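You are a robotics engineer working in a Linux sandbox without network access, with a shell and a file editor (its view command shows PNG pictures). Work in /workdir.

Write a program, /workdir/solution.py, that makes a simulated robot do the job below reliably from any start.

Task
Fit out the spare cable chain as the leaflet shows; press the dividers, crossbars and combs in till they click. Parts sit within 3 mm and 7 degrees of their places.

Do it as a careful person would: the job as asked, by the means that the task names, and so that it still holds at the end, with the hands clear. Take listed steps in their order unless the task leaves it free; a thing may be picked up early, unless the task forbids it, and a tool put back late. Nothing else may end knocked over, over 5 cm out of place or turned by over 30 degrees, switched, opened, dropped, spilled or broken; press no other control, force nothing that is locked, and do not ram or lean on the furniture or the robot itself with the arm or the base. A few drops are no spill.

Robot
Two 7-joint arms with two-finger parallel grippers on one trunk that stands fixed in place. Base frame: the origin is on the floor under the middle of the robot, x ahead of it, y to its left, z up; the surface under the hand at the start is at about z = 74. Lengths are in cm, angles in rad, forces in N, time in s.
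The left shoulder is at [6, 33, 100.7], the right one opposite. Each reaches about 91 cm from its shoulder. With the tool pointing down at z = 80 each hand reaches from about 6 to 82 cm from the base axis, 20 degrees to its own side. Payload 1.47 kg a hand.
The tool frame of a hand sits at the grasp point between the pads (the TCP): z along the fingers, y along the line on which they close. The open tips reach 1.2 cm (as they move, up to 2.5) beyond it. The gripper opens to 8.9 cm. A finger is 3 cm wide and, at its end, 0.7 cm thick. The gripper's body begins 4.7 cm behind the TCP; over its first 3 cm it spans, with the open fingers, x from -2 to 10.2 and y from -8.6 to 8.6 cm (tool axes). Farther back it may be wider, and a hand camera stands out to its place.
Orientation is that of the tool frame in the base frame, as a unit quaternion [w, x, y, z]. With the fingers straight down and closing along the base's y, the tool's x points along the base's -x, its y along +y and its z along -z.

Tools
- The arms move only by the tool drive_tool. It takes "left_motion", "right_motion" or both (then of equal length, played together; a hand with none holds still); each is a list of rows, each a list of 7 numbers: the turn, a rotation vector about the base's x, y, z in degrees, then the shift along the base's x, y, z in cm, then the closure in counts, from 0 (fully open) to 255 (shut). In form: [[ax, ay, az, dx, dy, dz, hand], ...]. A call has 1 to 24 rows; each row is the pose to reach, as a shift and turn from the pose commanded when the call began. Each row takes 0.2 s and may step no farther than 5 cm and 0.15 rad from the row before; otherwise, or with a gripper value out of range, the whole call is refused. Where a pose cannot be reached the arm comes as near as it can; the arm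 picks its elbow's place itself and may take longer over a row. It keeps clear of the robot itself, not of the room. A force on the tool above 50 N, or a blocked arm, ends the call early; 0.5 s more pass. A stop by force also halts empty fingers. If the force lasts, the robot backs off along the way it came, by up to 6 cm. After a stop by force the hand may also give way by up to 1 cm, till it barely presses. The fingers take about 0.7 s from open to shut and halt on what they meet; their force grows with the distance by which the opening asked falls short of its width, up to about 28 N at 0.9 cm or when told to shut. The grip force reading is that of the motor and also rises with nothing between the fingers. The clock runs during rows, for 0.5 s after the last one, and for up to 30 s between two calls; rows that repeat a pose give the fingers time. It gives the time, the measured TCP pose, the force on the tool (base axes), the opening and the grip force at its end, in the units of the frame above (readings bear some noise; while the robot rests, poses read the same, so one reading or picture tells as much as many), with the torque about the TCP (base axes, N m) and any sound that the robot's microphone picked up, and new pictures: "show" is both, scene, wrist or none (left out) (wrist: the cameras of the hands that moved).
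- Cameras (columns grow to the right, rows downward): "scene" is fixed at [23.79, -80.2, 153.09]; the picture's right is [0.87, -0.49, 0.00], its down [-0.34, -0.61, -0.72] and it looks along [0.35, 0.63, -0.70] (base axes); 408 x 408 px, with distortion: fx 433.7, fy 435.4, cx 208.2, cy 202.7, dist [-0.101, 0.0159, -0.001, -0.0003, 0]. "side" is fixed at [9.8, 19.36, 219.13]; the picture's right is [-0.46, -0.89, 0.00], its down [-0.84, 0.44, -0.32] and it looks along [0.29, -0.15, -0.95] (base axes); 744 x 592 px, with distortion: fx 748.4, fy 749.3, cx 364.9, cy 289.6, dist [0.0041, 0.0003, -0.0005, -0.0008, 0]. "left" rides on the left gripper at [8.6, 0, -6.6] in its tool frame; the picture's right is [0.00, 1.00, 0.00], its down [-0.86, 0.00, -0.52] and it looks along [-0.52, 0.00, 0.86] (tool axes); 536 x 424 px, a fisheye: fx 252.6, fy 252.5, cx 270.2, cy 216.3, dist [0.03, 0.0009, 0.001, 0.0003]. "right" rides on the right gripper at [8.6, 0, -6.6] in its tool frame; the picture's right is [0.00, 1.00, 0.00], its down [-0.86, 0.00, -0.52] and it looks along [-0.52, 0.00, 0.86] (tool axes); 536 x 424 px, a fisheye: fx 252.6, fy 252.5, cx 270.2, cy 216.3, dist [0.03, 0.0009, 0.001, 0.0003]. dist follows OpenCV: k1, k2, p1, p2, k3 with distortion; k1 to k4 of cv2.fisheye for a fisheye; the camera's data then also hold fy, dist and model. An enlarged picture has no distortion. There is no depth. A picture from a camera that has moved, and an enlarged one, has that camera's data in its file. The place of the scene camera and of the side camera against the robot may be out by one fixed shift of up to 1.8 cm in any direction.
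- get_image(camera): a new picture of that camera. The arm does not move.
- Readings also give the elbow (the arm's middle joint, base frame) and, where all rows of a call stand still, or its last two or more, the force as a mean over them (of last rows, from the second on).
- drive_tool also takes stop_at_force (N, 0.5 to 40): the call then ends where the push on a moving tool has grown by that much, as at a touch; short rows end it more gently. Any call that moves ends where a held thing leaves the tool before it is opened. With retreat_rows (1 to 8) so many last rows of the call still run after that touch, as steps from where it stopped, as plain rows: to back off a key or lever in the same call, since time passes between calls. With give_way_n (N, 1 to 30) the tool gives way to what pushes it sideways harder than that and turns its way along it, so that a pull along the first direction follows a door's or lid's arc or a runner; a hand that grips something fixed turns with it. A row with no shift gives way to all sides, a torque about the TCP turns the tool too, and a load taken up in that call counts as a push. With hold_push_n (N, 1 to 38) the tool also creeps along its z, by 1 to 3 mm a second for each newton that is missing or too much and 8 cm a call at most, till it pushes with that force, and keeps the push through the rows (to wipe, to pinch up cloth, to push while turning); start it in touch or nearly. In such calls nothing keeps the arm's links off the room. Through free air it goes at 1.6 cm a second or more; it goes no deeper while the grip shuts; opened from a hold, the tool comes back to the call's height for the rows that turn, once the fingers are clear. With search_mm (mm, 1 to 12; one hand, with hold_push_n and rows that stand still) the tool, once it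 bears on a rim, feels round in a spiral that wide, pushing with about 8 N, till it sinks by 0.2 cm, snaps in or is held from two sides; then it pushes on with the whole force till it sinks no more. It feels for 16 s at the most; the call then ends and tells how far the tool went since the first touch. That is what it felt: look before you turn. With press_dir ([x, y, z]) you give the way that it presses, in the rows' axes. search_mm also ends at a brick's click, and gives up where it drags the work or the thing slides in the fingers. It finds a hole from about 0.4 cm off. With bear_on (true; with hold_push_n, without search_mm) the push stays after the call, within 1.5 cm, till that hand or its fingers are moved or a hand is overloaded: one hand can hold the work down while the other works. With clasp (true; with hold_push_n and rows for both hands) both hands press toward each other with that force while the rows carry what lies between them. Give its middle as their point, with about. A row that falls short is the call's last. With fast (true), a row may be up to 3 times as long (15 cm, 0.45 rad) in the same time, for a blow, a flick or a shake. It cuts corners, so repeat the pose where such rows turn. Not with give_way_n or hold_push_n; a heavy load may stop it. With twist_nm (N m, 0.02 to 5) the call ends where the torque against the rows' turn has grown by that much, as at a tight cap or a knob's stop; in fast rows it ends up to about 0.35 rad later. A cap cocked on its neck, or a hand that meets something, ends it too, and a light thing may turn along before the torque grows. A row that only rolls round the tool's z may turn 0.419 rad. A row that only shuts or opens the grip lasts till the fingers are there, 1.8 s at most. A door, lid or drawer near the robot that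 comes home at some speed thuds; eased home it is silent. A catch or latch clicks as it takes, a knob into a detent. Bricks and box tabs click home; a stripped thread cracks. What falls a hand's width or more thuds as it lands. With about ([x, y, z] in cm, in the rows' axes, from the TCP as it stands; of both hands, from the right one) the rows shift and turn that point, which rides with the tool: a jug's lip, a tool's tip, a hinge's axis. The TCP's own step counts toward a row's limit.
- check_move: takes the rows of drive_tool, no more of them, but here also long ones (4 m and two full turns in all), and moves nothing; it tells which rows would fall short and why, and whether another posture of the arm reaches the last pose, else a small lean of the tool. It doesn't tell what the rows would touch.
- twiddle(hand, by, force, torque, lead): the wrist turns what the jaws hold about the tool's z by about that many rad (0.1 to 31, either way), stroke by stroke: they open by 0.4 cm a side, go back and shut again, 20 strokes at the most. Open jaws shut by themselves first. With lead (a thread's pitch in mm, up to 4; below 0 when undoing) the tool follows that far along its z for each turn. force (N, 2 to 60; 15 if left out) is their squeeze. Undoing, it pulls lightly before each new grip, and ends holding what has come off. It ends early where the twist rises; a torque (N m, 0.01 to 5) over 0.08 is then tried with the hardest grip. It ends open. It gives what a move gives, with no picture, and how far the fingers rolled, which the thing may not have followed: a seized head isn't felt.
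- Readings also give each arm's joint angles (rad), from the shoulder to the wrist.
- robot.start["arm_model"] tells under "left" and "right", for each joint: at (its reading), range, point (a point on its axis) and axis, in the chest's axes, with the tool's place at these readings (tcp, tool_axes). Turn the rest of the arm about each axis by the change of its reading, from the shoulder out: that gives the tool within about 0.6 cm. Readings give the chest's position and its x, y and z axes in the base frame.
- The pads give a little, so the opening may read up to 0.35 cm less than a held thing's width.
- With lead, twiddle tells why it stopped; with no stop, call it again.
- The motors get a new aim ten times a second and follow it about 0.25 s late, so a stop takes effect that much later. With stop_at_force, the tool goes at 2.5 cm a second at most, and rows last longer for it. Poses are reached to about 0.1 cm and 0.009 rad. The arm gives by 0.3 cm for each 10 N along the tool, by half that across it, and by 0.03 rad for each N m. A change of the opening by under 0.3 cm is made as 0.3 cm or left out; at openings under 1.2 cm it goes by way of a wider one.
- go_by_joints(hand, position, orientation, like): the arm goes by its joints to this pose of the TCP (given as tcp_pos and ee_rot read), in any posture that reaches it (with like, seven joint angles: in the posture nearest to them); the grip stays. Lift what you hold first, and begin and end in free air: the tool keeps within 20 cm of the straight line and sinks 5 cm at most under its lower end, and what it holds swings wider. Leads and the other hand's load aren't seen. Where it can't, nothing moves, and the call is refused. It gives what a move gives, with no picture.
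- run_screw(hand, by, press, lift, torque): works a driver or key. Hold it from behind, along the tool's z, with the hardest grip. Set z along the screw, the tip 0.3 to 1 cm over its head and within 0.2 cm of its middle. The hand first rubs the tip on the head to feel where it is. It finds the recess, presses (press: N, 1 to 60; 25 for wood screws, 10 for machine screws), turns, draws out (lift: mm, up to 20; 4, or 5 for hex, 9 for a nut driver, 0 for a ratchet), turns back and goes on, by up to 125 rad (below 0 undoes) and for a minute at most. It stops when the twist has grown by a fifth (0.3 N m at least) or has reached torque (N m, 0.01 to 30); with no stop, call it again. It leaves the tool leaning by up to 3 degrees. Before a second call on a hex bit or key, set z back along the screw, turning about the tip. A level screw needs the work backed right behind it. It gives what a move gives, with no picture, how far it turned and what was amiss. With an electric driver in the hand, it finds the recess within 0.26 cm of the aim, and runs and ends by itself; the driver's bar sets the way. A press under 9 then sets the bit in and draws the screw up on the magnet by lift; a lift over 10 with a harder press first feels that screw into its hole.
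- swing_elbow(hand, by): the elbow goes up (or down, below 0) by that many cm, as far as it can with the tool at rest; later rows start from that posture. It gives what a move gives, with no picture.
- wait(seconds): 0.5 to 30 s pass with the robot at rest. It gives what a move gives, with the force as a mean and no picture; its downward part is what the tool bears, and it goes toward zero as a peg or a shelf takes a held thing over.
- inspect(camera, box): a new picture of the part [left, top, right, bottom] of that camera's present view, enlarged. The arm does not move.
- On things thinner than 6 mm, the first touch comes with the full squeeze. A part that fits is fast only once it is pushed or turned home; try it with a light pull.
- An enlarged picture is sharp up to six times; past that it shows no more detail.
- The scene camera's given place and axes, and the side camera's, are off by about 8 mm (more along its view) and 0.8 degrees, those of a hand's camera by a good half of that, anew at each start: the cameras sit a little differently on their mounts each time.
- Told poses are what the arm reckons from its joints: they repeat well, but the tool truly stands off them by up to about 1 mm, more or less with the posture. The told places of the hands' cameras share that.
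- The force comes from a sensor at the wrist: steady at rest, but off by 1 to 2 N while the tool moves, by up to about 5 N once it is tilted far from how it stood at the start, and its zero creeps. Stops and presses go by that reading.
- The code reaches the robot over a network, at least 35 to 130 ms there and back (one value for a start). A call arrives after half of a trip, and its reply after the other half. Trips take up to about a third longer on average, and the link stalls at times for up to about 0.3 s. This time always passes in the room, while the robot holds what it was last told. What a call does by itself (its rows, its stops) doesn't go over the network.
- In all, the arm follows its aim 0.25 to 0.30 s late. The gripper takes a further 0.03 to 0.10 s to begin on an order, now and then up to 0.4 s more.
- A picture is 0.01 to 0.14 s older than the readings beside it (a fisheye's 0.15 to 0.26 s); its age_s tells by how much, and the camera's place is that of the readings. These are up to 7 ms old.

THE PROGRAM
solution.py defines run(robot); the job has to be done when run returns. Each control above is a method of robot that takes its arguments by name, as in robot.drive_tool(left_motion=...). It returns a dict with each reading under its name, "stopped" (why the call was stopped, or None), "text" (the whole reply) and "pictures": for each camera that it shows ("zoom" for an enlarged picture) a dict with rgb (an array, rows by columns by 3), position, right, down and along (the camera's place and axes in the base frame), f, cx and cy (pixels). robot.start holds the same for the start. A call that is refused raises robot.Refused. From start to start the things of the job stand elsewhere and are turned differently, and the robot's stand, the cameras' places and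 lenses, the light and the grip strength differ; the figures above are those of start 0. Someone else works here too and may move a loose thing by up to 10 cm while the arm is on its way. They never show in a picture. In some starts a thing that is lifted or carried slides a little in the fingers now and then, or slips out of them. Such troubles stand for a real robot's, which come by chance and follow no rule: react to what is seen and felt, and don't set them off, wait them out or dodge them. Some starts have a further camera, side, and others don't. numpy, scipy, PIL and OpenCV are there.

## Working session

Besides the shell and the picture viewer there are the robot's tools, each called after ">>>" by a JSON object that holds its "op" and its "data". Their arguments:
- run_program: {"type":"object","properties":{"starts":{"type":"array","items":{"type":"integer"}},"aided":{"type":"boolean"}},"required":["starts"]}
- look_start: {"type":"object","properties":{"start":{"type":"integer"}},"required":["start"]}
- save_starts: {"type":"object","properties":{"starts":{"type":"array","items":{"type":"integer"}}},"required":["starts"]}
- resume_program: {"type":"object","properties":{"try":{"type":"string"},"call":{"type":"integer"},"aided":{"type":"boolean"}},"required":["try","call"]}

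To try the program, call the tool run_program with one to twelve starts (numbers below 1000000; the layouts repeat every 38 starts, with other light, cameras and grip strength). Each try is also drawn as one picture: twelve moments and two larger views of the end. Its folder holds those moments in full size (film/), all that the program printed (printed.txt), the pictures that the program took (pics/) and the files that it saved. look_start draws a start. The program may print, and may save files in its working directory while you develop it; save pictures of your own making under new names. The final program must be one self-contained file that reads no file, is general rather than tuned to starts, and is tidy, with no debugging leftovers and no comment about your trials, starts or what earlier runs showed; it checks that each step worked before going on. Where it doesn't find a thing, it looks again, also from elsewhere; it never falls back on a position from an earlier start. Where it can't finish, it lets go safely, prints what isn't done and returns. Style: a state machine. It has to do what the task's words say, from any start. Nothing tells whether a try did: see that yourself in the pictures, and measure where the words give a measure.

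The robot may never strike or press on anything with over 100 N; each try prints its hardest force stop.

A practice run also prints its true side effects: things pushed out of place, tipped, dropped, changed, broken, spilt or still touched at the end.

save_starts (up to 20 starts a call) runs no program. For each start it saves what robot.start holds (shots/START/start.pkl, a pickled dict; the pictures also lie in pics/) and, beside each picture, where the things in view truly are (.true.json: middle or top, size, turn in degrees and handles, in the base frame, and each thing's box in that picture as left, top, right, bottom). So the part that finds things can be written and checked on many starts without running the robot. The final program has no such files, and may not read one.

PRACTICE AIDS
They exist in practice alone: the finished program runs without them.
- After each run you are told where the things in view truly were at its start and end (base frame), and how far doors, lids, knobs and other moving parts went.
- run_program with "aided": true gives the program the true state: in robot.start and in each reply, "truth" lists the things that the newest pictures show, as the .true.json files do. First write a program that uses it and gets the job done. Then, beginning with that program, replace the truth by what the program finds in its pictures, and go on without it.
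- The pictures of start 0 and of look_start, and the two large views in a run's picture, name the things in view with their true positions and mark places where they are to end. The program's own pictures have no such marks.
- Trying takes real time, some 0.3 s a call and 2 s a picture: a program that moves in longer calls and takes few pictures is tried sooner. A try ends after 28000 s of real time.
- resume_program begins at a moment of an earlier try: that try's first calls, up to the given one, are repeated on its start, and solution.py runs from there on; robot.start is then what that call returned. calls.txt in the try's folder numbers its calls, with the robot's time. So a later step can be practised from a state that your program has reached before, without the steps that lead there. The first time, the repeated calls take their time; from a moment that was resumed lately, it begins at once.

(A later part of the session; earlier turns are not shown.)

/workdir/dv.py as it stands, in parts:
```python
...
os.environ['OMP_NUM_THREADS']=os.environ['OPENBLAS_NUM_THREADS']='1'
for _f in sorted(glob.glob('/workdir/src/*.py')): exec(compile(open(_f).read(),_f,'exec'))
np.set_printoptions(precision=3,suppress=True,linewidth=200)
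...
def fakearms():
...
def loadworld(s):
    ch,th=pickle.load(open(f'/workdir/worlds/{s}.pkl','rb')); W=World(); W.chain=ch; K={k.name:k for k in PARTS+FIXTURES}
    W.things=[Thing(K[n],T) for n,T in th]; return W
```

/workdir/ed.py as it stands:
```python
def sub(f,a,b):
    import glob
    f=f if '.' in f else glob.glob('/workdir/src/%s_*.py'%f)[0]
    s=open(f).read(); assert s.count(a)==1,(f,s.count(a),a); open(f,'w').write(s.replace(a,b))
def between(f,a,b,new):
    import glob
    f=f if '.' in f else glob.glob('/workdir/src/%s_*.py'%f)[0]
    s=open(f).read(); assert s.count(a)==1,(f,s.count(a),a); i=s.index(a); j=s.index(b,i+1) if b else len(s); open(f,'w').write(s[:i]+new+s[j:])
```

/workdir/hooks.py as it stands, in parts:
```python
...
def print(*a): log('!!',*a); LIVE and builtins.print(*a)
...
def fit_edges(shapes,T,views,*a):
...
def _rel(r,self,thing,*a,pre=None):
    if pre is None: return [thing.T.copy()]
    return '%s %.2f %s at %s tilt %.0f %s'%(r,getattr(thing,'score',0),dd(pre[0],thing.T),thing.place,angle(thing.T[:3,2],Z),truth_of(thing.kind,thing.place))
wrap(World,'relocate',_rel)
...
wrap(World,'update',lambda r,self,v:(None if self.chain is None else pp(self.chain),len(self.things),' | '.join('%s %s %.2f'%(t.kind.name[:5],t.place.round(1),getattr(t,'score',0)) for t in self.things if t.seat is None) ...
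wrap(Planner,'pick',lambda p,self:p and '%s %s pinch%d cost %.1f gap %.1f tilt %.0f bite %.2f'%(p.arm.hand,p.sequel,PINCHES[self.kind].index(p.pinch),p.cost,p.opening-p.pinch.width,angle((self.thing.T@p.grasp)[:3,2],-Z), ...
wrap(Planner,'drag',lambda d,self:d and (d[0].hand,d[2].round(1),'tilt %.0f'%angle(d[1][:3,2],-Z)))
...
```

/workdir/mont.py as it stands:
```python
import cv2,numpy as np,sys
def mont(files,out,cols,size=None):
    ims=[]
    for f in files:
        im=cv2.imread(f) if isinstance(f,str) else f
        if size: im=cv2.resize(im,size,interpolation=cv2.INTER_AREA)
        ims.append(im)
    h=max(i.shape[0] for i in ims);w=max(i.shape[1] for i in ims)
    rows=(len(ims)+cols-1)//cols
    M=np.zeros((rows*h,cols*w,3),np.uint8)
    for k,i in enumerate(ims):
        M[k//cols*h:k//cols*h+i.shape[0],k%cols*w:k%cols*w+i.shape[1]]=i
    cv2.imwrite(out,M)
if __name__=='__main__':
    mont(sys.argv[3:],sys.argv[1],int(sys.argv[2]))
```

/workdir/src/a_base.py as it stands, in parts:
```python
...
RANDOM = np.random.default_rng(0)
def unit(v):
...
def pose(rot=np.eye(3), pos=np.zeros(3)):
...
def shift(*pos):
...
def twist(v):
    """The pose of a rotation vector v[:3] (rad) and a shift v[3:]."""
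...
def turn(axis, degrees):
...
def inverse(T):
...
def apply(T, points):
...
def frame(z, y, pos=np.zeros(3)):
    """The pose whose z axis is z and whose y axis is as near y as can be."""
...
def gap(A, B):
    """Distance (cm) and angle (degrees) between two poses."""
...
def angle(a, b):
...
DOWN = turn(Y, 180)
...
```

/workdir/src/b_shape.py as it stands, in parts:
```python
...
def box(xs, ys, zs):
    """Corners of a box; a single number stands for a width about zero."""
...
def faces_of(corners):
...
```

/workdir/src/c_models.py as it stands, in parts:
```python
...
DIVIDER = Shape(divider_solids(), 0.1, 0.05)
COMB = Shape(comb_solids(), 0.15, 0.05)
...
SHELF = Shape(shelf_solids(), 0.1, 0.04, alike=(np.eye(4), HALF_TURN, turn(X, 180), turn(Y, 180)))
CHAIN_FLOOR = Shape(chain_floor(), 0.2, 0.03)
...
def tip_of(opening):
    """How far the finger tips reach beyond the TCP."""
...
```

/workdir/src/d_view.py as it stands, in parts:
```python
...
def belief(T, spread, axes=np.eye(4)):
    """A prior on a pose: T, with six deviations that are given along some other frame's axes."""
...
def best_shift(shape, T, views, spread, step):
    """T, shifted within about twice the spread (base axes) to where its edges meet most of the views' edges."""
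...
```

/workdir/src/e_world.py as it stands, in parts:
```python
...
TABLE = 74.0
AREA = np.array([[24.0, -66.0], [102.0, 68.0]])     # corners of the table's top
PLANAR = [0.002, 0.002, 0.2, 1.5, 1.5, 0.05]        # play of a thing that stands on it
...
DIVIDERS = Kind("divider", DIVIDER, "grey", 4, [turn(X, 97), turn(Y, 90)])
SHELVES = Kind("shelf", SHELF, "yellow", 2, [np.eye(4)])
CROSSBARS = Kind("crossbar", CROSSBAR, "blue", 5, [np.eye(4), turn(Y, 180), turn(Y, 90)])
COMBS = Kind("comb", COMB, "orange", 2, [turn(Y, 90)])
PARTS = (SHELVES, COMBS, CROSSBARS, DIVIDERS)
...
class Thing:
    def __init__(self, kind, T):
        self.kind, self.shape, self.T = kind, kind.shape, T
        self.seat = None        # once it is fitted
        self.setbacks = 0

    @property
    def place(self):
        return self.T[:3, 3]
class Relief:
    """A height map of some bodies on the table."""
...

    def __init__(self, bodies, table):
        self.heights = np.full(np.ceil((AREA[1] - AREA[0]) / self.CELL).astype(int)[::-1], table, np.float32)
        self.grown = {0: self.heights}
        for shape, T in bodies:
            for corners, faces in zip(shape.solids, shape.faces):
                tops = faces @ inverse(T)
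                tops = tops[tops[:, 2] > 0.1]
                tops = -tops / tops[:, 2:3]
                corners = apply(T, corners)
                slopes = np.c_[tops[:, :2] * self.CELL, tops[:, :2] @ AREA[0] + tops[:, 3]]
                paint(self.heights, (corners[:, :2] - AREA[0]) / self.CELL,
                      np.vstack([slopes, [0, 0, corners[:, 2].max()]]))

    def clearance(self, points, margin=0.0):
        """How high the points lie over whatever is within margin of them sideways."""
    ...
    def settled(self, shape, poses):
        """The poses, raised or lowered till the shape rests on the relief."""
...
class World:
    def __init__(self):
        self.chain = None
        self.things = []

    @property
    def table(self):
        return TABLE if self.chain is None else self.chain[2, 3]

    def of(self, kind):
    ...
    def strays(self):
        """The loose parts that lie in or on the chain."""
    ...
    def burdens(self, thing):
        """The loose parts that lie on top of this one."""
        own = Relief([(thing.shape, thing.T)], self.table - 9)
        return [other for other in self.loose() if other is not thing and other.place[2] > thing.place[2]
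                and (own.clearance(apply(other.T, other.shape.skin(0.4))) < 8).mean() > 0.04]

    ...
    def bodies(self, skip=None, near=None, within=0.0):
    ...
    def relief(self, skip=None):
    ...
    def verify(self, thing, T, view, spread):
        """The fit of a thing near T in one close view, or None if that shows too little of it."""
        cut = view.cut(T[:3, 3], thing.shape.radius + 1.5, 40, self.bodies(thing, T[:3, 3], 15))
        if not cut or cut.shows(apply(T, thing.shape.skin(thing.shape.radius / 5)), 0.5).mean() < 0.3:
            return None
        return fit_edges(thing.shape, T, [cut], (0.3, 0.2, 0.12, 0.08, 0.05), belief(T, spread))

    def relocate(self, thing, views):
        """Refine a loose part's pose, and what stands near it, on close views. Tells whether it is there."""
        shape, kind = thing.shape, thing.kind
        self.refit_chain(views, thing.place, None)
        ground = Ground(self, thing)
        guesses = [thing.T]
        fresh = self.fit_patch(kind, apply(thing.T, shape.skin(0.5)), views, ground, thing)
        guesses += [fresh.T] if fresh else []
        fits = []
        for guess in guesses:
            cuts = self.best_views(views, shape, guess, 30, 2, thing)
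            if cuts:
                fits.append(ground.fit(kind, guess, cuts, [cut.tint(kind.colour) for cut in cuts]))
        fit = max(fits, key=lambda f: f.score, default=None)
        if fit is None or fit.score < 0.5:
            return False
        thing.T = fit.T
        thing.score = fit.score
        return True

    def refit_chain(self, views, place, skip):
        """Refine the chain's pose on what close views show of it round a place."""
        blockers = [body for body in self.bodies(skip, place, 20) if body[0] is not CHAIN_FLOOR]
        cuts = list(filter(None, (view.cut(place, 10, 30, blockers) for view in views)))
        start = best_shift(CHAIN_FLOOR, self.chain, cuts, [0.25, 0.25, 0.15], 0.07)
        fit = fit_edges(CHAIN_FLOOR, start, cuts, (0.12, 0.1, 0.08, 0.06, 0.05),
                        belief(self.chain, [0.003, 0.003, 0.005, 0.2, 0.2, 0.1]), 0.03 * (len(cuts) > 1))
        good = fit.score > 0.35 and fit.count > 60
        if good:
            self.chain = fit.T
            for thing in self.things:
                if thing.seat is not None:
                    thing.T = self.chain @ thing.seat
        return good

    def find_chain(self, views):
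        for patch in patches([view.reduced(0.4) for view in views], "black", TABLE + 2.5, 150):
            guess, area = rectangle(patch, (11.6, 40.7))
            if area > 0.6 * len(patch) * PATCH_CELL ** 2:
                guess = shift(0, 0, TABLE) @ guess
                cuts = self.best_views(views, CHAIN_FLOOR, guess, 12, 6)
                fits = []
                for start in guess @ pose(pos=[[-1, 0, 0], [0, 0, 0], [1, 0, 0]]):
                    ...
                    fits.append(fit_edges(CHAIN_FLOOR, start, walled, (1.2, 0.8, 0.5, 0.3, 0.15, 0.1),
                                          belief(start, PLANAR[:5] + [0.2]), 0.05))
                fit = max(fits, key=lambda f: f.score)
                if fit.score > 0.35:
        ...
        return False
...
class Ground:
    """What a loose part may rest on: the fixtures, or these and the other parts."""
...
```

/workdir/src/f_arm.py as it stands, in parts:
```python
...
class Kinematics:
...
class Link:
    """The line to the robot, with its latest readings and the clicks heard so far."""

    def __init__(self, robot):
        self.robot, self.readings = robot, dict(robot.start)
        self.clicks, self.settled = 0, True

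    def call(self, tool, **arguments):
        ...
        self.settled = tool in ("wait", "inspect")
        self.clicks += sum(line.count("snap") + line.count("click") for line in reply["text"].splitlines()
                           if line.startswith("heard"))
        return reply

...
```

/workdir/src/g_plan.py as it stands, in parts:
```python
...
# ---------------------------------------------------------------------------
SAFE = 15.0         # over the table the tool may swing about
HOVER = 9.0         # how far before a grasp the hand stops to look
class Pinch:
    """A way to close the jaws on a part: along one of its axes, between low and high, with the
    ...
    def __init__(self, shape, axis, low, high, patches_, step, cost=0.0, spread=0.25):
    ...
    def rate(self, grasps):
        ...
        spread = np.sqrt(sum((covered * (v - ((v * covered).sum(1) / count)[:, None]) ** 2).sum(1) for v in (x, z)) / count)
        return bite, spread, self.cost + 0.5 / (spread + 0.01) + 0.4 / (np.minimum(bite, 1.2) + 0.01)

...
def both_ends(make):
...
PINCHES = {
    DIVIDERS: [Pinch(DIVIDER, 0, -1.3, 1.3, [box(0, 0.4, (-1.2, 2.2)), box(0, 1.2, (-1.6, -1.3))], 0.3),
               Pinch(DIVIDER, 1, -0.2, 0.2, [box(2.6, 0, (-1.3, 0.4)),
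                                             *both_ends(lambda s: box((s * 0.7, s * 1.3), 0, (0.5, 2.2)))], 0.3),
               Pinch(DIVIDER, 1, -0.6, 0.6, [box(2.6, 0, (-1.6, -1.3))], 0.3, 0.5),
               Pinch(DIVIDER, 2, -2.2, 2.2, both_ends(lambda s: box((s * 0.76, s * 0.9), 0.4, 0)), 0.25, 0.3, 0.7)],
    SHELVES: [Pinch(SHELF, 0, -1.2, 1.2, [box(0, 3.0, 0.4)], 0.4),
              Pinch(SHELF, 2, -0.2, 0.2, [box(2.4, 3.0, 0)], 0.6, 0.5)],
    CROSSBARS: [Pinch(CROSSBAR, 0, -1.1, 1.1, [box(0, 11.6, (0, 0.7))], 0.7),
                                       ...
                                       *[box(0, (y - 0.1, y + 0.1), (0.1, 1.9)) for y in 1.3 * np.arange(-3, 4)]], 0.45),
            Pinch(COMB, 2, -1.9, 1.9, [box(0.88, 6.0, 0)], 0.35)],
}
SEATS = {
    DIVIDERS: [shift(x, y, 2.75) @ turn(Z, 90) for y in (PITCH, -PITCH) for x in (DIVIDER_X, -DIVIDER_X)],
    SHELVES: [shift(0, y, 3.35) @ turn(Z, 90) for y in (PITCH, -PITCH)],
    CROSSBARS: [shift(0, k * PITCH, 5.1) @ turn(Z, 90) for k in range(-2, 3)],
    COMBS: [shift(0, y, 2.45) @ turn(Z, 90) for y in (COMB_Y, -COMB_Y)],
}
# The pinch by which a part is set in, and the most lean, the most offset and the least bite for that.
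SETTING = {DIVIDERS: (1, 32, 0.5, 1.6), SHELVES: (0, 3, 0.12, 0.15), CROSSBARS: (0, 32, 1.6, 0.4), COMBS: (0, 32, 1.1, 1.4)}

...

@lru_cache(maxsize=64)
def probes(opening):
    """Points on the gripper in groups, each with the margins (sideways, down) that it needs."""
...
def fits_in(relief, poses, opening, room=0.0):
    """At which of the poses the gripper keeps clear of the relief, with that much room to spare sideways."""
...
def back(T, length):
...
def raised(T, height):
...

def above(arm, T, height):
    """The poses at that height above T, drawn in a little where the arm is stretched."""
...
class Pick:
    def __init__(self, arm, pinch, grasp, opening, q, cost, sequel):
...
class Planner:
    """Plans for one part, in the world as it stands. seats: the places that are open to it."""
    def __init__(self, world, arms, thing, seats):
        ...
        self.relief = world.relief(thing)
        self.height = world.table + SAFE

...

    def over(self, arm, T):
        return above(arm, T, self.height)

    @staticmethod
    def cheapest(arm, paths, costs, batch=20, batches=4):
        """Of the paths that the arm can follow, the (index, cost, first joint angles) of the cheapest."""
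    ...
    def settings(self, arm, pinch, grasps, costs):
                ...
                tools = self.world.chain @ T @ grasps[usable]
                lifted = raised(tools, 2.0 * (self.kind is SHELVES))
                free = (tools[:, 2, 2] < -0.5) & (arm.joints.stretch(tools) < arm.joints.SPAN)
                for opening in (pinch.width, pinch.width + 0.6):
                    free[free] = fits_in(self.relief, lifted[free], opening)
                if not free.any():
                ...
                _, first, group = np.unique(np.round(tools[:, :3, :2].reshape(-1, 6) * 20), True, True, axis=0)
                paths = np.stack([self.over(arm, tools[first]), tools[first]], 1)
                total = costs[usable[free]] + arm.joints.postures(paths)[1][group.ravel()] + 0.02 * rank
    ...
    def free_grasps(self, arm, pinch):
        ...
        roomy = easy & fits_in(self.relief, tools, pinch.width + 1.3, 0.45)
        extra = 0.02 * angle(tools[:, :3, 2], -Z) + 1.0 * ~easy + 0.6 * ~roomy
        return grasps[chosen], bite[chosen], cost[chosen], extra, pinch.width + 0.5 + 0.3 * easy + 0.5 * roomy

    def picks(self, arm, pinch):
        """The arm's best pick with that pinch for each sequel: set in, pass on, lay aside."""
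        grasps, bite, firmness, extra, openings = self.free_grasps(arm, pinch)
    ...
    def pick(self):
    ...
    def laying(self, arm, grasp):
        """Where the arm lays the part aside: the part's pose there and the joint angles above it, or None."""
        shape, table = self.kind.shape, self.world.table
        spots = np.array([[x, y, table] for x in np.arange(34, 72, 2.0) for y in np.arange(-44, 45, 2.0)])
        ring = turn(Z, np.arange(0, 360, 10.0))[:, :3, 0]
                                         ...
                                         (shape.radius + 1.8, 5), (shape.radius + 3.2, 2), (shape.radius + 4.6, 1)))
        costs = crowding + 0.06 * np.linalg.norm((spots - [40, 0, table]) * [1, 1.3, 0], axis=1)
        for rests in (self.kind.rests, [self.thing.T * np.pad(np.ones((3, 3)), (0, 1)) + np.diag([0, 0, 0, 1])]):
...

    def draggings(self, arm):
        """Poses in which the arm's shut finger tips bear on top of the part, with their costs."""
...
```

View /workdir/v/a.png

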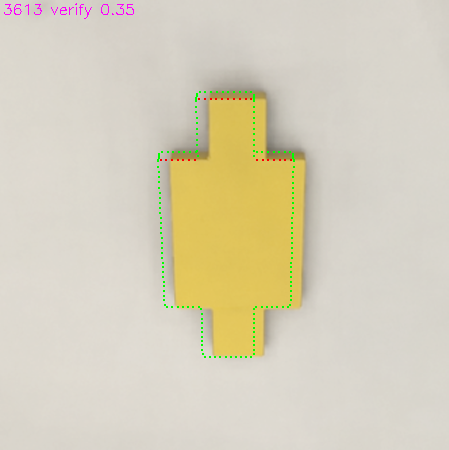

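```bash
cd /workdir && cat > e2.py <<'E'
from ed import *
import re,glob
# ---- world
sub('e','''        self.chain = None
        self.things = []

    @property
    def table(self):
        return TABLE if self.chain is None else self.chain[2, 3]
''','''        self.chain = self.anchor = None     # the chain's pose: as the latest close view shows it, and as surveyed
        self.things = []
''')
for f in glob.glob('src/*.py'):
    s=open(f).read()
    s=s.replace('self.world.table','TABLE').replace('world.table','TABLE').replace('self.table','TABLE')
    open(f,'w').write(s)
sub('g','shape, table = self.kind.shape, TABLE\n','shape = self.kind.shape\n')
sub('g','[[x, y, table] for x','[[x, y, TABLE] for x'); sub('g','[40, 0, table]','[40, 0, TABLE]')
sub('e','''        self.setbacks = 0

    @property
    def place''','''        self.shaken = False     # whether it may have come loose since
        self.setbacks = 0
        self.misses = []        # the tool poses with which it could not be picked up

    @property
    def place''')
sub('e','''        return fit_edges(thing.shape, T, [cut], (0.3, 0.2, 0.12, 0.08, 0.05), belief(T, spread))''',
'''        T = best_shift(thing.shape, T, [cut], spread, 0.06)
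        return fit_edges(thing.shape, T, [cut], (0.15, 0.12, 0.08, 0.06, 0.05), belief(T, [0.03] * 3 + spread))''')
sub('e','''        """The fit of a thing near T in one close view, or None if that shows too little of it."""
        cut = view.cut(T[:3, 3], thing.shape.radius + 1.5, 40, self.bodies(thing, T[:3, 3], 15))''',
'''        """The fit of a thing in one close view, within about the spread (base axes) of T; None if
        the view shows too little of it."""
        cut = view.cut(T[:3, 3], thing.shape.radius + 1.5, 40, self.bodies(thing, T[:3, 3], 15))''')
sub('e','''        return fit_edges(thing.shape, T, [cut], (0.15, 0.12, 0.08, 0.06, 0.05), belief(T, [0.03] * 3 + spread))''',
'''        return fit_edges(thing.shape, T, [cut], (0.15, 0.12, 0.08, 0.06, 0.05), belief(T, [0.03] * 3 + list(spread)))''')
sub('e','''        self.refit_chain(views, thing.place, None)
''','''        if (np.abs(apply(inverse(self.chain), thing.place)[:2]) < [11, 25]).all():
            self.refit_chain(views, thing.place, None)
''')
between('e','        start = best_shift(CHAIN_FLOOR','        good = fit.score > 0.35','''        start = best_shift(CHAIN_FLOOR, self.anchor, cuts, [0.25, 0.25, 0.08], 0.07)
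        fit = fit_edges(CHAIN_FLOOR, start, cuts, (0.12, 0.1, 0.08, 0.06, 0.05),
                        belief(self.anchor, [0.002, 0.002, 0.004, 0.2, 0.2, 0.05]), 0.03 * (len(cuts) > 1))
''')
sub('e','belief(start, PLANAR[:5] + [0.2]), 0.05))','belief(start, PLANAR), 0.05))')
sub('e','''                    self.chain = fit.T
                    return True''','''                    self.chain = self.anchor = pose(fit.T[:3, :3], [*fit.T[:2, 3], TABLE])
                    return True''')
sub('e','''    def __init__(self, bodies, table):
        self.heights = np.full(np.ceil((AREA[1] - AREA[0]) / self.CELL).astype(int)[::-1], table, np.float32)''',
'''    def __init__(self, bodies, floor=TABLE):
        self.heights = np.full(np.ceil((AREA[1] - AREA[0]) / self.CELL).astype(int)[::-1], floor, np.float32)''')
sub('e','Relief(self.bodies(skip), TABLE)','Relief(self.bodies(skip))')
sub('e','not in loose], TABLE)','not in loose])')
# ---- link
sub('f','''with its latest readings and the clicks heard so far."""''','''with its latest readings and the clicks and pops heard so far."""''')
sub('f','self.clicks, self.settled = 0, True','self.clicks, self.pops, self.settled = 0, 0, True')
between('f','        self.clicks += sum(','        return reply','''        heard = " ".join(line for line in reply["text"].splitlines() if line.startswith("heard"))
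        self.clicks += heard.count("snap") + heard.count("click")
        self.pops += heard.count("pop")
''')
# ---- planner
sub('g','''Pinch(DIVIDER, 2, -2.2, 2.2, both_ends(lambda s: box((s * 0.76, s * 0.9), 0.4, 0)), 0.25, 0.3, 0.7)],''',
'''Pinch(DIVIDER, 2, -2.2, 2.2, both_ends(lambda s: box((s * 0.4, s * 0.9), 0.4, 0)), 0.25, 0.3, 0.18)],''')
sub('g','''              Pinch(SHELF, 2, -0.2, 0.2, [box(2.4, 3.0, 0)], 0.6, 0.5)],''','''              Pinch(SHELF, 1, -2.6, 2.6, [box(1.0, 0, 0.4)], 0.3),
              Pinch(SHELF, 2, -0.2, 0.2, [box(2.4, 3.0, 0)], 0.6, 0.5)],''')
sub('g','''            Pinch(COMB, 2, -1.9, 1.9, [box(0.88, 6.0, 0)], 0.35)],''','''            Pinch(COMB, 2, -1.9, 1.9, [box(0.88, 6.0, 0)], 0.35),
            Pinch(COMB, 2, -1.3, 1.9, both_ends(lambda s: box(1.2, (s * 3.5, s * 4.3), 0)), 0.2, 1.5, 0.3)],''')
sub('g','SHELVES: (0, 3, 0.12, 0.15)','SHELVES: (1, 32, 0.5, 0.75)')
sub('g','''                lifted = raised(tools, 2.0 * (self.kind is SHELVES))
''','')
sub('g','fits_in(self.relief, lifted[free], opening)','fits_in(self.relief, tools[free], opening)')
sub('g','''        return bite, spread, self.cost + 0.5 / (spread + 0.01) + 0.4 / (np.minimum(bite, 1.2) + 0.01)''',
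'''        shallow = 0.4 / (np.minimum(bite, 1.2) + 0.01) + 12 * np.maximum(0.42 - bite, 0)
        return bite, spread, self.cost + 0.5 / (spread + 0.01) + shallow''')
sub('g','''        extra = 0.02 * angle(tools[:, :3, 2], -Z) + 1.0 * ~easy + 0.6 * ~roomy
''','''        extra = 0.02 * angle(tools[:, :3, 2], -Z) + 1.0 * ~easy + 0.6 * ~roomy
        for miss in self.thing.misses:
            length, degrees = gap(miss, tools)
            extra += 2.5 * np.exp(-(length / 1.5) ** 2 - (degrees / 30) ** 2)
''')
sub('g','''        self.height = TABLE + SAFE

''','''
''')
sub('g','''    def over(self, arm, T):
        return above(arm, T, self.height)

''','')
s=open('src/g_plan.py').read().replace('self.over(','above(').replace('self.height','SAFE')
s=s.replace('SAFE = 15.0         # over the table the tool may swing about','SAFE = TABLE + 15   # the height at which the tool may swing about').replace('def above(arm, T, height):','def above(arm, T, height=SAFE):')
open('src/g_plan.py','w').write(s)
between('g','    def draggings(self, arm):',None,'''    def shoves(self, arm):
        """Poses of the arm's shut finger tips close beside the part, the ways in which they would shove it, and costs."""
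        shape, T = self.kind.shape, self.thing.T
        points = apply(T, shape.skin(shape.radius / 6))
        level = np.percentile(points[:, 2] - self.relief.clearance(points), 90) + 0.12
        outward = unit((self.thing.place - arm.joints.shoulder) * [1, 1, 0])
        along = frame(Z, outward)
        leans = [turn(X, -np.array([0, 20, 35, 50, 62]))] + [turn(Z, way) @ turn(X, [-22]) @ turn(Z, -way) for way in (72, 144, 216, 288)]
        turns = (along @ np.concatenate(leans)[:, None] @ turn(Z, np.arange(0, 360, 45.0)) @ DOWN).reshape(-1, 4, 4)
        turns[:, :3, 3] = -turns[:, :3, 2] * tip_of(0)
        turns[:, 2, 3] += level - apply(turns, probes(0)[0][0])[..., 2].min(1)
        lines = np.concatenate([shift(*self.thing.place[:2], 0) @ turn(Z, np.arange(0, 360, 30.0)) @ shift(-12, aside, 0)
                                for aside in np.linspace(-1.2, 1.2, 7) * shape.radius])
        tools = (pose(pos=lines[:, :3, 3])[:, None] @ turns).reshape(-1, 4, 4)
        ways = np.repeat(lines[:, :3, 0], len(turns), 0)
        outside = apply(inverse(tools), points).astype(np.float32) @ SHUT_TIPS[:, :3].T + SHUT_TIPS[:, 3]
        rate = ways[:, None] @ tools[:, :3, :3] @ SHUT_TIPS[:, :3].T + 1e-6
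        enter, leave = np.where(rate > 0, outside / rate, 0).max(2), np.where(rate < 0, outside / rate, 99).min(2)
        free = np.where(enter < leave, enter, 99).min(1)
        tools[:, :3, 3] += ways * (free - 0.5)[:, None]
        chosen = np.flatnonzero((free < 99) & (arm.joints.stretch(tools) < arm.joints.SPAN - 0.5))
        whole = self.world.relief()
        for length in (0, 1.5, 4):
            chosen = chosen[fits_in(whole, back(tools[chosen], length), 0)]
        return tools[chosen], ways[chosen], 0.02 * angle(tools[chosen, :3, 2], -Z) + ~fits_in(whole, tools[chosen], 0, 0.15)

    def shoved(self, tools, ways, step=0.25):
        """Slide the part in thought. Yields, for several lengths, the shoves that get so far and its poses then."""
        shape = self.kind.shape
        skin = shape.skin(shape.radius / 6)
        start = apply(self.thing.T, skin)
        sunk, inertia = np.minimum(self.relief.clearance(start), 0), start[:, :2].var(0).sum()
        alive, T = np.arange(len(tools)), np.tile(self.thing.T, (len(tools), 1, 1))
        for length in np.arange(0.5 + step, 12.1, step):
            tips, rows = pose(pos=ways[alive] * length) @ tools[alive], np.arange(len(alive))
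            normals = tips[:, :3, :3] @ SHUT_TIPS[:, :3].T
            level = np.linalg.norm(normals[:, :2], axis=1) + 1e-6
            for again in (False, True):
                points = apply(T, skin)
                depths = -(apply(inverse(tips), points) @ SHUT_TIPS[:, :3].T + SHUT_TIPS[:, 3]) / level[:, None]
                point = depths.min(2).argmax(1)
                face = depths[rows, point].argmin(1)
                depth, normal = depths[rows, point, face], unit(normals[rows, :, face] * [1, 1, 0])
                if not again:
                    good = (depth > 0) & (level[rows, face] > 0.75)
                middle = apply(T, shape.middle[None])[:, 0]
                force, lever = normal + 0.6 * ways[alive], points[rows, point] - middle
                spin = np.cross(lever, force) * Z / inertia
                size = np.maximum(depth, 0) / np.maximum(((force + np.cross(spin, lever)) * normal).sum(1), 0.3)
                T = pose(pos=middle) @ twist(np.c_[spin, force] * size[:, None]) @ pose(pos=-middle) @ T
            good &= (self.relief.clearance(apply(T, skin)) - sunk < -0.25).sum(1) < 2
            if length % 1 == 0:
                good[good] = fits_in(self.relief, tips[good], 0)
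            alive, T = alive[good], T[good]
            if not len(alive):
                return
            if length in (1, 2, 3, 4, 6, 8, 10, 12):
                yield length, alive, T

    def ease(self, ends):
        """The cost of picking the part up, were it slid to these poses."""
        shape, start = self.kind.shape, self.thing.T
        lowest = apply(start, shape.corners)[:, 2].min()
        ends = ends.copy()
        ends[:, 2, 3] = np.minimum(self.relief.settled(shape, ends)[:, 2, 3], start[2, 3])
        best = 25 + 0.3 * np.min([np.linalg.norm(ends[:, :3, 3] - arm.joints.shoulder, axis=1) for arm in self.arms], 0)
        best -= self.relief.clearance(apply(ends, shape.skin(1.0)), 2.4).clip(None, 0).mean(1)
        for pinch in PINCHES[self.kind]:
            grasps, bite, _, cost = pinch.grasps
            tools = start @ grasps
            chosen = np.flatnonzero((bite > 0.45) & (tools[:, 2, 2] < -0.4))
            chosen = chosen[fits_in(Relief([], lowest), tools[chosen], pinch.width + 0.5)]
            chosen = chosen[np.argsort(cost[chosen])]
            chosen = chosen[np.sort(np.unique(np.round(tools[chosen, :3].reshape(-1, 12) * np.tile([3, 3, 3, 0.6], 3)), True, axis=0)[1])]
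            for k in chosen[:60]:
                tools = ends @ grasps[k]
                stretch = np.min([arm.joints.stretch(tools) for arm in self.arms], 0) - Kinematics.SPAN
                total = cost[k] + 0.02 * angle(tools[0, :3, 2], -Z) + np.maximum(stretch + 3, 0) + 99 * (stretch > -0.5)
                for opening, room, more in ((0.6, 0, 2.0), (1.3, 0.45, 0.0)):
                    better = total + more < best
                    better[better] = fits_in(self.relief, tools[better], pinch.width + opening, room)
                    best[better] = total[better] + more
        return best

    def nudge(self):
        """A way to shove the part to where it can be picked up: the arm, the tool's first and last
        pose, the joint angles above them and the part's last pose; or None."""
        options = []
        for arm in self.arms:
            tools, ways, costs = self.shoves(arm)
            chosen = RANDOM.permutation(len(tools))[:900]
            for length, alive, ends in self.shoved(tools[chosen], ways[chosen]) if len(tools) else ():
                options += [(arm, tools[k], shift(length * ways[k]) @ tools[k], end, costs[k] + 0.2 * length)
                            for k, end in zip(chosen[alive], ends)]
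        if not options:
            return None
        arms, first, last, ends, costs = map(np.array, zip(*options))
        _, some, group = np.unique(np.round(np.c_[ends[:, :2, 3] / 0.8, 5 * ends[:, :2, :3].reshape(-1, 6)]), True, True, axis=0)
        costs = costs + self.ease(ends[some])[group.ravel()] + 0.5 * self.thing.setbacks * RANDOM.random(len(costs))
        found = []
        for arm in self.arms:
            paths = np.stack([above(arm, back(first, HOVER)), back(first, HOVER), first, last, back(last, 5)], 1)
            found += [(cost, arm, first[k], last[k], q, ends[k])
                      for k, cost, q in self.cheapest(arm, paths, np.where(arms == arm, costs, np.inf))[:1]]
        return min(found, key=lambda entry: entry[0])[1:] if found else None
''')
sub('g','''@lru_cache(maxsize=64)
def probes''','''SHUT_TIPS = faces_of(box(3.0, 1.4, (tip_of(0) - 4, tip_of(0))))


@lru_cache(maxsize=64)
def probes''')
E
python e2.py && sed -i "s/W=World(); W.chain=ch;/W=World(); ch[2,3]=74; W.chain=W.anchor=ch;/" dv.py && cat > t4.py <<'E'
exec(open('dv.py').read())
A=fakearms(); t0=time.time()
def inchain(W,t): p=apply(inverse(W.chain),t.place); return abs(p[0])<5.5 and abs(p[1])<21
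def desc(t,p): return p and '%s %s pinch%d cost %.1f gap %.1f tilt %.0f bite %.2f'%(p.arm.hand,p.sequel,PINCHES[t.kind].index(p.pinch),p.cost,p.opening-p.pinch.width,angle((t.T@p.grasp)[:3,2],-Z),p.pinch.rate(p.grasp[None])[0][0])
for s in map(int,sys.argv[1:]):
    W=loadworld(s); print('==',s,W.chain[:2,3].round(1))
    for t in W.things:
        if t.kind in PARTS: t.T=Ground(W,t).fixed.settled(t.shape,t.T[None])[0] if abs(Ground(W,t).fixed.settled(t.shape,t.T[None])[0,2,3]-t.T[2,3])<.3 else t.T
    def plan(t,seats):
        t0=time.time(); P=Planner(W,A,t,seats); p=P.pick()
        if p is None or len(sys.argv)==2 or p.sequel=='lay' or p.cost>7 or t.kind is SHELVES: print(' ',t.kind.name,t.place.round(1),'in' if inchain(W,t) else '',desc(t,p),'%.1fs'%(time.time()-t0))
        if p is None or p.cost>13:
            t0=time.time(); d=P.nudge(); print('      nudge',d and (d[0].hand,(d[2]-d[1])[:2,3].round(1),'tilt %.0f'%angle(d[1][:3,2],-Z),'moves',(d[4]-t.T)[:2,3].round(1),'turn %.0f'%gap(d[4],t.T)[1]),'%.1fs'%(time.time()-t0),end=' ')
            if d: t.T=d[4]; print(desc(t,Planner(W,A,t,seats).pick()))
            else: print()
    for t in sorted(W.strays(),key=lambda t:-t.place[2]):
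        plan(t,[]); t.T=shift(0,200,0)@t.T
    for k in (DIVIDERS,SHELVES,CROSSBARS,COMBS):
        for t,seat in zip(W.of(k),SEATS[k]):
            if t.place[1]<100: plan(t,[seat])
            t.T=W.chain@seat
E
(python t4.py 2 4 7 10 12 19 > o1.txt 2>&1 & python t4.py 20 23 24 25 29 33 > o2.txt 2>&1; wait); cat o1.txt o2.txt
```

```text
== 2 [61.7 15. ]
  comb [62.6 19.2 75.8] in left lay pinch1 cost 9.4 gap 0.8 tilt 0 bite 0.78 0.7s
  divider [58.4  1.5 75.6] in left lay pinch3 cost 17.9 gap 0.8 tilt 28 bite 0.14 0.4s
      nudge ('left', array([ 1. , -1.7]), 'tilt 22', 'moves', array([ 0.4, -0.8]), 'turn 24') 1.0s None
  divider [80.1 -7.3 74.5]  None 0.0s
      nudge ('right', array([-1.5,  2.6]), 'tilt 22', 'moves', array([-0.9,  0.9]), 'turn 43') 0.9s right lay pinch0 cost 10.2 gap 1.3 tilt 37 bite 0.63
  shelf [ 67.4 -14.4  76. ]  right pass pinch0 cost 4.2 gap 1.3 tilt 0 bite 1.13 1.4s
  shelf [ 68.9 -20.9  76. ]  right pass pinch0 cost 4.2 gap 1.3 tilt 0 bite 1.13 1.0s
  crossbar [38.6 26.2 74.7]  left pass pinch0 cost 9.5 gap 0.5 tilt 45 bite 0.78 0.6s
== 4 [56.4  5. ]
  divider [ 62.8 -19.2  75.4]  right lay pinch3 cost 10.8 gap 0.8 tilt 15 bite 0.63 0.4s
  shelf [ 63.3 -23.3  76.1]  right pass pinch0 cost 4.2 gap 1.3 tilt 0 bite 1.13 1.6s
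  shelf [ 63.1 -29.9  76.1]  right pass pinch0 cost 4.2 gap 1.3 tilt 0 bite 1.13 1.3s
  crossbar [87.4 30.5 74.7]  None 0.0s
      nudge ('left', array([0.9, 0.5]), 'tilt 22', 'moves', array([0.3, 0.2]), 'turn 3') 0.5s None
== 7 [56.5 15. ]
  divider [69.3 -8.  74.9]  right lay pinch0 cost 10.2 gap 1.3 tilt 36 bite 1.13 0.5s
  divider [ 76.7 -12.1  75. ]  left lay pinch0 cost 11.0 gap 0.8 tilt 49 bite 1.48 0.3s
  shelf [ 71.1 -13.2  76.1]  right pass pinch0 cost 4.3 gap 1.3 tilt 0 bite 1.13 1.4s
  shelf [ 71.3 -19.8  76.1]  right pass pinch0 cost 4.2 gap 1.3 tilt 0 bite 1.13 1.2s
== 10 [56.5  0.5]
  divider [59.3  0.9 75.4] in left lay pinch3 cost 16.7 gap 1.3 tilt 1 bite 0.14 0.1s
      nudge ('left', array([0., 2.]), 'tilt 0', 'moves', array([-0.3,  1.6]), 'turn 15') 1.0s right lay pinch0 cost 17.0 gap 0.5 tilt 1 bite 0.14
  shelf [ 61.4 -37.   76.1]  right pass pinch0 cost 4.2 gap 1.3 tilt 0 bite 1.13 1.2s
  shelf [ 62.1 -30.3  76.1]  right pass pinch0 cost 4.2 gap 1.3 tilt 0 bite 1.13 1.1s
  crossbar [53.7 22.9 74.6]  left set pinch0 cost 7.1 gap 0.5 tilt 30 bite 0.50 0.4s
  comb [65.4  6.9 74.8]  None 0.0s
      nudge ('left', array([ 0., -1.]), 'tilt 0', 'moves', array([ 0.1, -0.4]), 'turn 1') 0.9s None
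== 12 [61.5  5.1]
  divider [ 61.8 -14.   75.7] in right lay pinch0 cost 8.9 gap 1.3 tilt 7 bite 0.78 0.2s
  divider [ 52.9 -16.7  74.7]  right lay pinch0 cost 9.2 gap 1.3 tilt 13 bite 0.63 0.9s
  divider [53.2 -2.9 74.6]  left lay pinch3 cost 17.6 gap 0.8 tilt 16 bite 0.14 0.2s
      nudge ('left', array([-2. ,  3.5]), 'tilt 0', 'moves', array([-0.5,  2.2]), 'turn 49') 1.3s right pass pinch0 cost 4.2 gap 1.3 tilt 1 bite 0.93
  divider [ 62.1 -37.3  75. ]  right lay pinch0 cost 9.6 gap 1.3 tilt 8 bite 0.78 0.3s
  shelf [ 64.8 -25.9  76. ]  right pass pinch0 cost 4.2 gap 1.3 tilt 0 bite 1.13 1.3s
  shelf [ 65.1 -32.5  76. ]  right pass pinch0 cost 4.2 gap 1.3 tilt 0 bite 1.13 1.1s
== 19 [ 56.5 -10.1]
  comb [ 58.3 -24.   75.8] in right lay pinch1 cost 15.8 gap 0.5 tilt 15 bite 0.24 0.1s
      nudge ('right', array([ 0., -8.]), 'tilt 0', 'moves', array([ 0.8, -7.2]), 'turn 4') 1.2s right lay pinch1 cost 8.8 gap 1.3 tilt 0 bite 1.48
  divider [ 53.6 -16.8  75.8] in right lay pinch3 cost 10.7 gap 1.3 tilt 1 bite 0.63 0.1s
  divider [ 53.6 -29.4  75.5] in right lay pinch3 cost 10.7 gap 1.3 tilt 10 bite 0.38 0.1s
  divider [ 64.2 -51.6  75.4]  right lay pinch0 cost 10.4 gap 1.3 tilt 27 bite 0.50 0.8s
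  shelf [ 74.1 -44.9  76.1]  right pass pinch0 cost 4.5 gap 1.3 tilt 15 bite 1.13 0.9s
  shelf [ 73.3 -38.4  76.1]  right pass pinch0 cost 4.9 gap 1.3 tilt 0 bite 1.13 0.7s
== 20 [61.5 -5. ]
  comb [63.1  9.2 75.8] in left lay pinch1 cost 11.5 gap 0.5 tilt 0 bite 0.50 0.7s
  divider [ 63.2 -21.4  75.7] in right lay pinch0 cost 11.3 gap 0.5 tilt 22 bite 0.50 0.5s
  divider [ 63.9 -31.3  75.3]  right lay pinch0 cost 9.7 gap 1.3 tilt 14 bite 0.78 0.3s
  shelf [ 76.8 -42.8  76. ]  right pass pinch0 cost 4.5 gap 1.3 tilt 15 bite 1.13 0.8s
  shelf [ 76.8 -36.1  76. ]  right pass pinch0 cost 5.3 gap 1.3 tilt 15 bite 1.13 0.7s
  crossbar [87.6 25.8 74.7]  None 0.0s
      nudge ('left', array([1., 0.]), 'tilt 22', 'moves', array([ 0.2, -0.1]), 'turn 3') 0.5s None
  comb [ 79.  -25.2  74.6]  right pass pinch1 cost 7.5 gap 1.3 tilt 15 bite 0.50 1.2s
== 23 [56.5  5. ]
  divider [56.3  0.7 75.4] in right lay pinch3 cost 13.6 gap 0.5 tilt 6 bite 0.38 0.1s
      nudge ('left', array([0., 1.]), 'tilt 0', 'moves', array([-0. ,  0.4]), 'turn 6') 1.3s None
  shelf [ 66.9 -24.2  76.1]  right pass pinch0 cost 4.2 gap 1.3 tilt 0 bite 1.13 1.3s
  shelf [ 66.9 -30.7  76.1]  right pass pinch0 cost 4.2 gap 1.3 tilt 0 bite 1.13 1.2s
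  crossbar [65.2 19.8 74.7]  left pass pinch0 cost 8.5 gap 0.5 tilt 60 bite 0.78 0.2s
  comb [67.6 20.7 75.6]  left lay pinch1 cost 10.1 gap 1.3 tilt 38 bite 1.13 0.5s
== 24 [61.6 10. ]
  divider [60.7 -3.  75.8] in right lay pinch3 cost 9.3 gap 1.3 tilt 6 bite 0.78 0.2s
  divider [58.3 -6.8 75.4] in None 0.0s
      nudge ('right', array([ 0., -1.]), 'tilt 0', 'moves', array([-0. , -0.2]), 'turn 4') 0.9s None
  shelf [ 61.3 -24.4  76. ]  right pass pinch0 cost 4.2 gap 1.3 tilt 0 bite 1.13 1.6s
  shelf [ 59.8 -30.8  76. ]  right pass pinch0 cost 4.2 gap 1.3 tilt 0 bite 1.13 1.6s
  crossbar [85.9 42.7 74.7]  None 0.0s
      nudge ('left', array([ 0., -8.]), 'tilt 22', 'moves', array([ 1.1, -5.6]), 'turn 41') 0.6s left set pinch0 cost 5.4 gap 1.3 tilt 30 bite 1.13
  comb [ 88.  -25.7  74.6]  None 0.0s
      nudge ('right', array([0., 4.]), 'tilt 22', 'moves', array([1.2, 2.1]), 'turn 21') 1.0s right pass pinch2 cost 7.1 gap 1.3 tilt 45 bite 0.63
== 25 [61.5 -5. ]
  comb [ 61.9 -25.8  75.7] in right lay pinch1 cost 9.5 gap 1.3 tilt 29 bite 0.78 0.2s
  divider [ 47.7 -10.   74.5]  left lay pinch3 cost 14.9 gap 1.3 tilt 7 bite 0.14 0.3s
      nudge ('right', array([ 3.5, -2. ]), 'tilt 0', 'moves', array([ 1.9, -2. ]), 'turn 15') 1.4s left pass pinch0 cost 4.3 gap 1.3 tilt 7 bite 0.93
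  shelf [ 73.3 -44.2  76. ]  right pass pinch0 cost 4.3 gap 1.3 tilt 0 bite 1.13 0.9s
  shelf [ 74.2 -37.7  76. ]  right pass pinch0 cost 5.2 gap 1.3 tilt 0 bite 1.13 0.7s
== 29 [56.5 10.1]
  divider [53.4 -5.2 75.6] in right lay pinch3 cost 15.7 gap 0.8 tilt 7 bite 0.14 0.1s
      nudge ('right', array([3. , 5.2]), 'tilt 0', 'moves', array([1.3, 3.6]), 'turn 86') 1.0s right lay pinch0 cost 8.9 gap 1.3 tilt 7 bite 0.78
  divider [47.6  7.2 74.2]  None 0.0s
      nudge ('right', array([-1.5, -2.6]), 'tilt 0', 'moves', array([-0.1, -2. ]), 'turn 32') 1.0s None
  shelf [ 64.8 -16.   76. ]  right pass pinch0 cost 4.2 gap 1.3 tilt 0 bite 1.13 1.6s
  shelf [ 64.8 -22.6  76. ]  right pass pinch0 cost 4.2 gap 1.3 tilt 0 bite 1.13 1.5s
== 33 [61.7  5. ]
  comb [63.8 10.3 75.8] in None 0.0s
      nudge ('left', array([ 0., -4.]), 'tilt 0', 'moves', array([-0.6, -2.4]), 'turn 20') 1.4s left lay pinch1 cost 9.8 gap 0.8 tilt 0 bite 0.78
  divider [64.1 -0.7 75.7] in left lay pinch0 cost 12.8 gap 0.5 tilt 8 bite 0.38 0.1s
  shelf [ 69.9 -22.9  76.1]  right pass pinch0 cost 4.2 gap 1.3 tilt 0 bite 1.13 0.8s
  shelf [ 70.9 -29.4  76.1]  right pass pinch0 cost 4.2 gap 1.3 tilt 0 bite 1.13 0.8s
  comb [85.1 36.1 74.6]  None 0.0s
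      nudge ('left', array([0., 4.]), 'tilt 22', 'moves', array([0.2, 3. ]), 'turn 32') 1.2s left pass pinch2 cost 7.0 gap 1.3 tilt 45 bite 0.63
```

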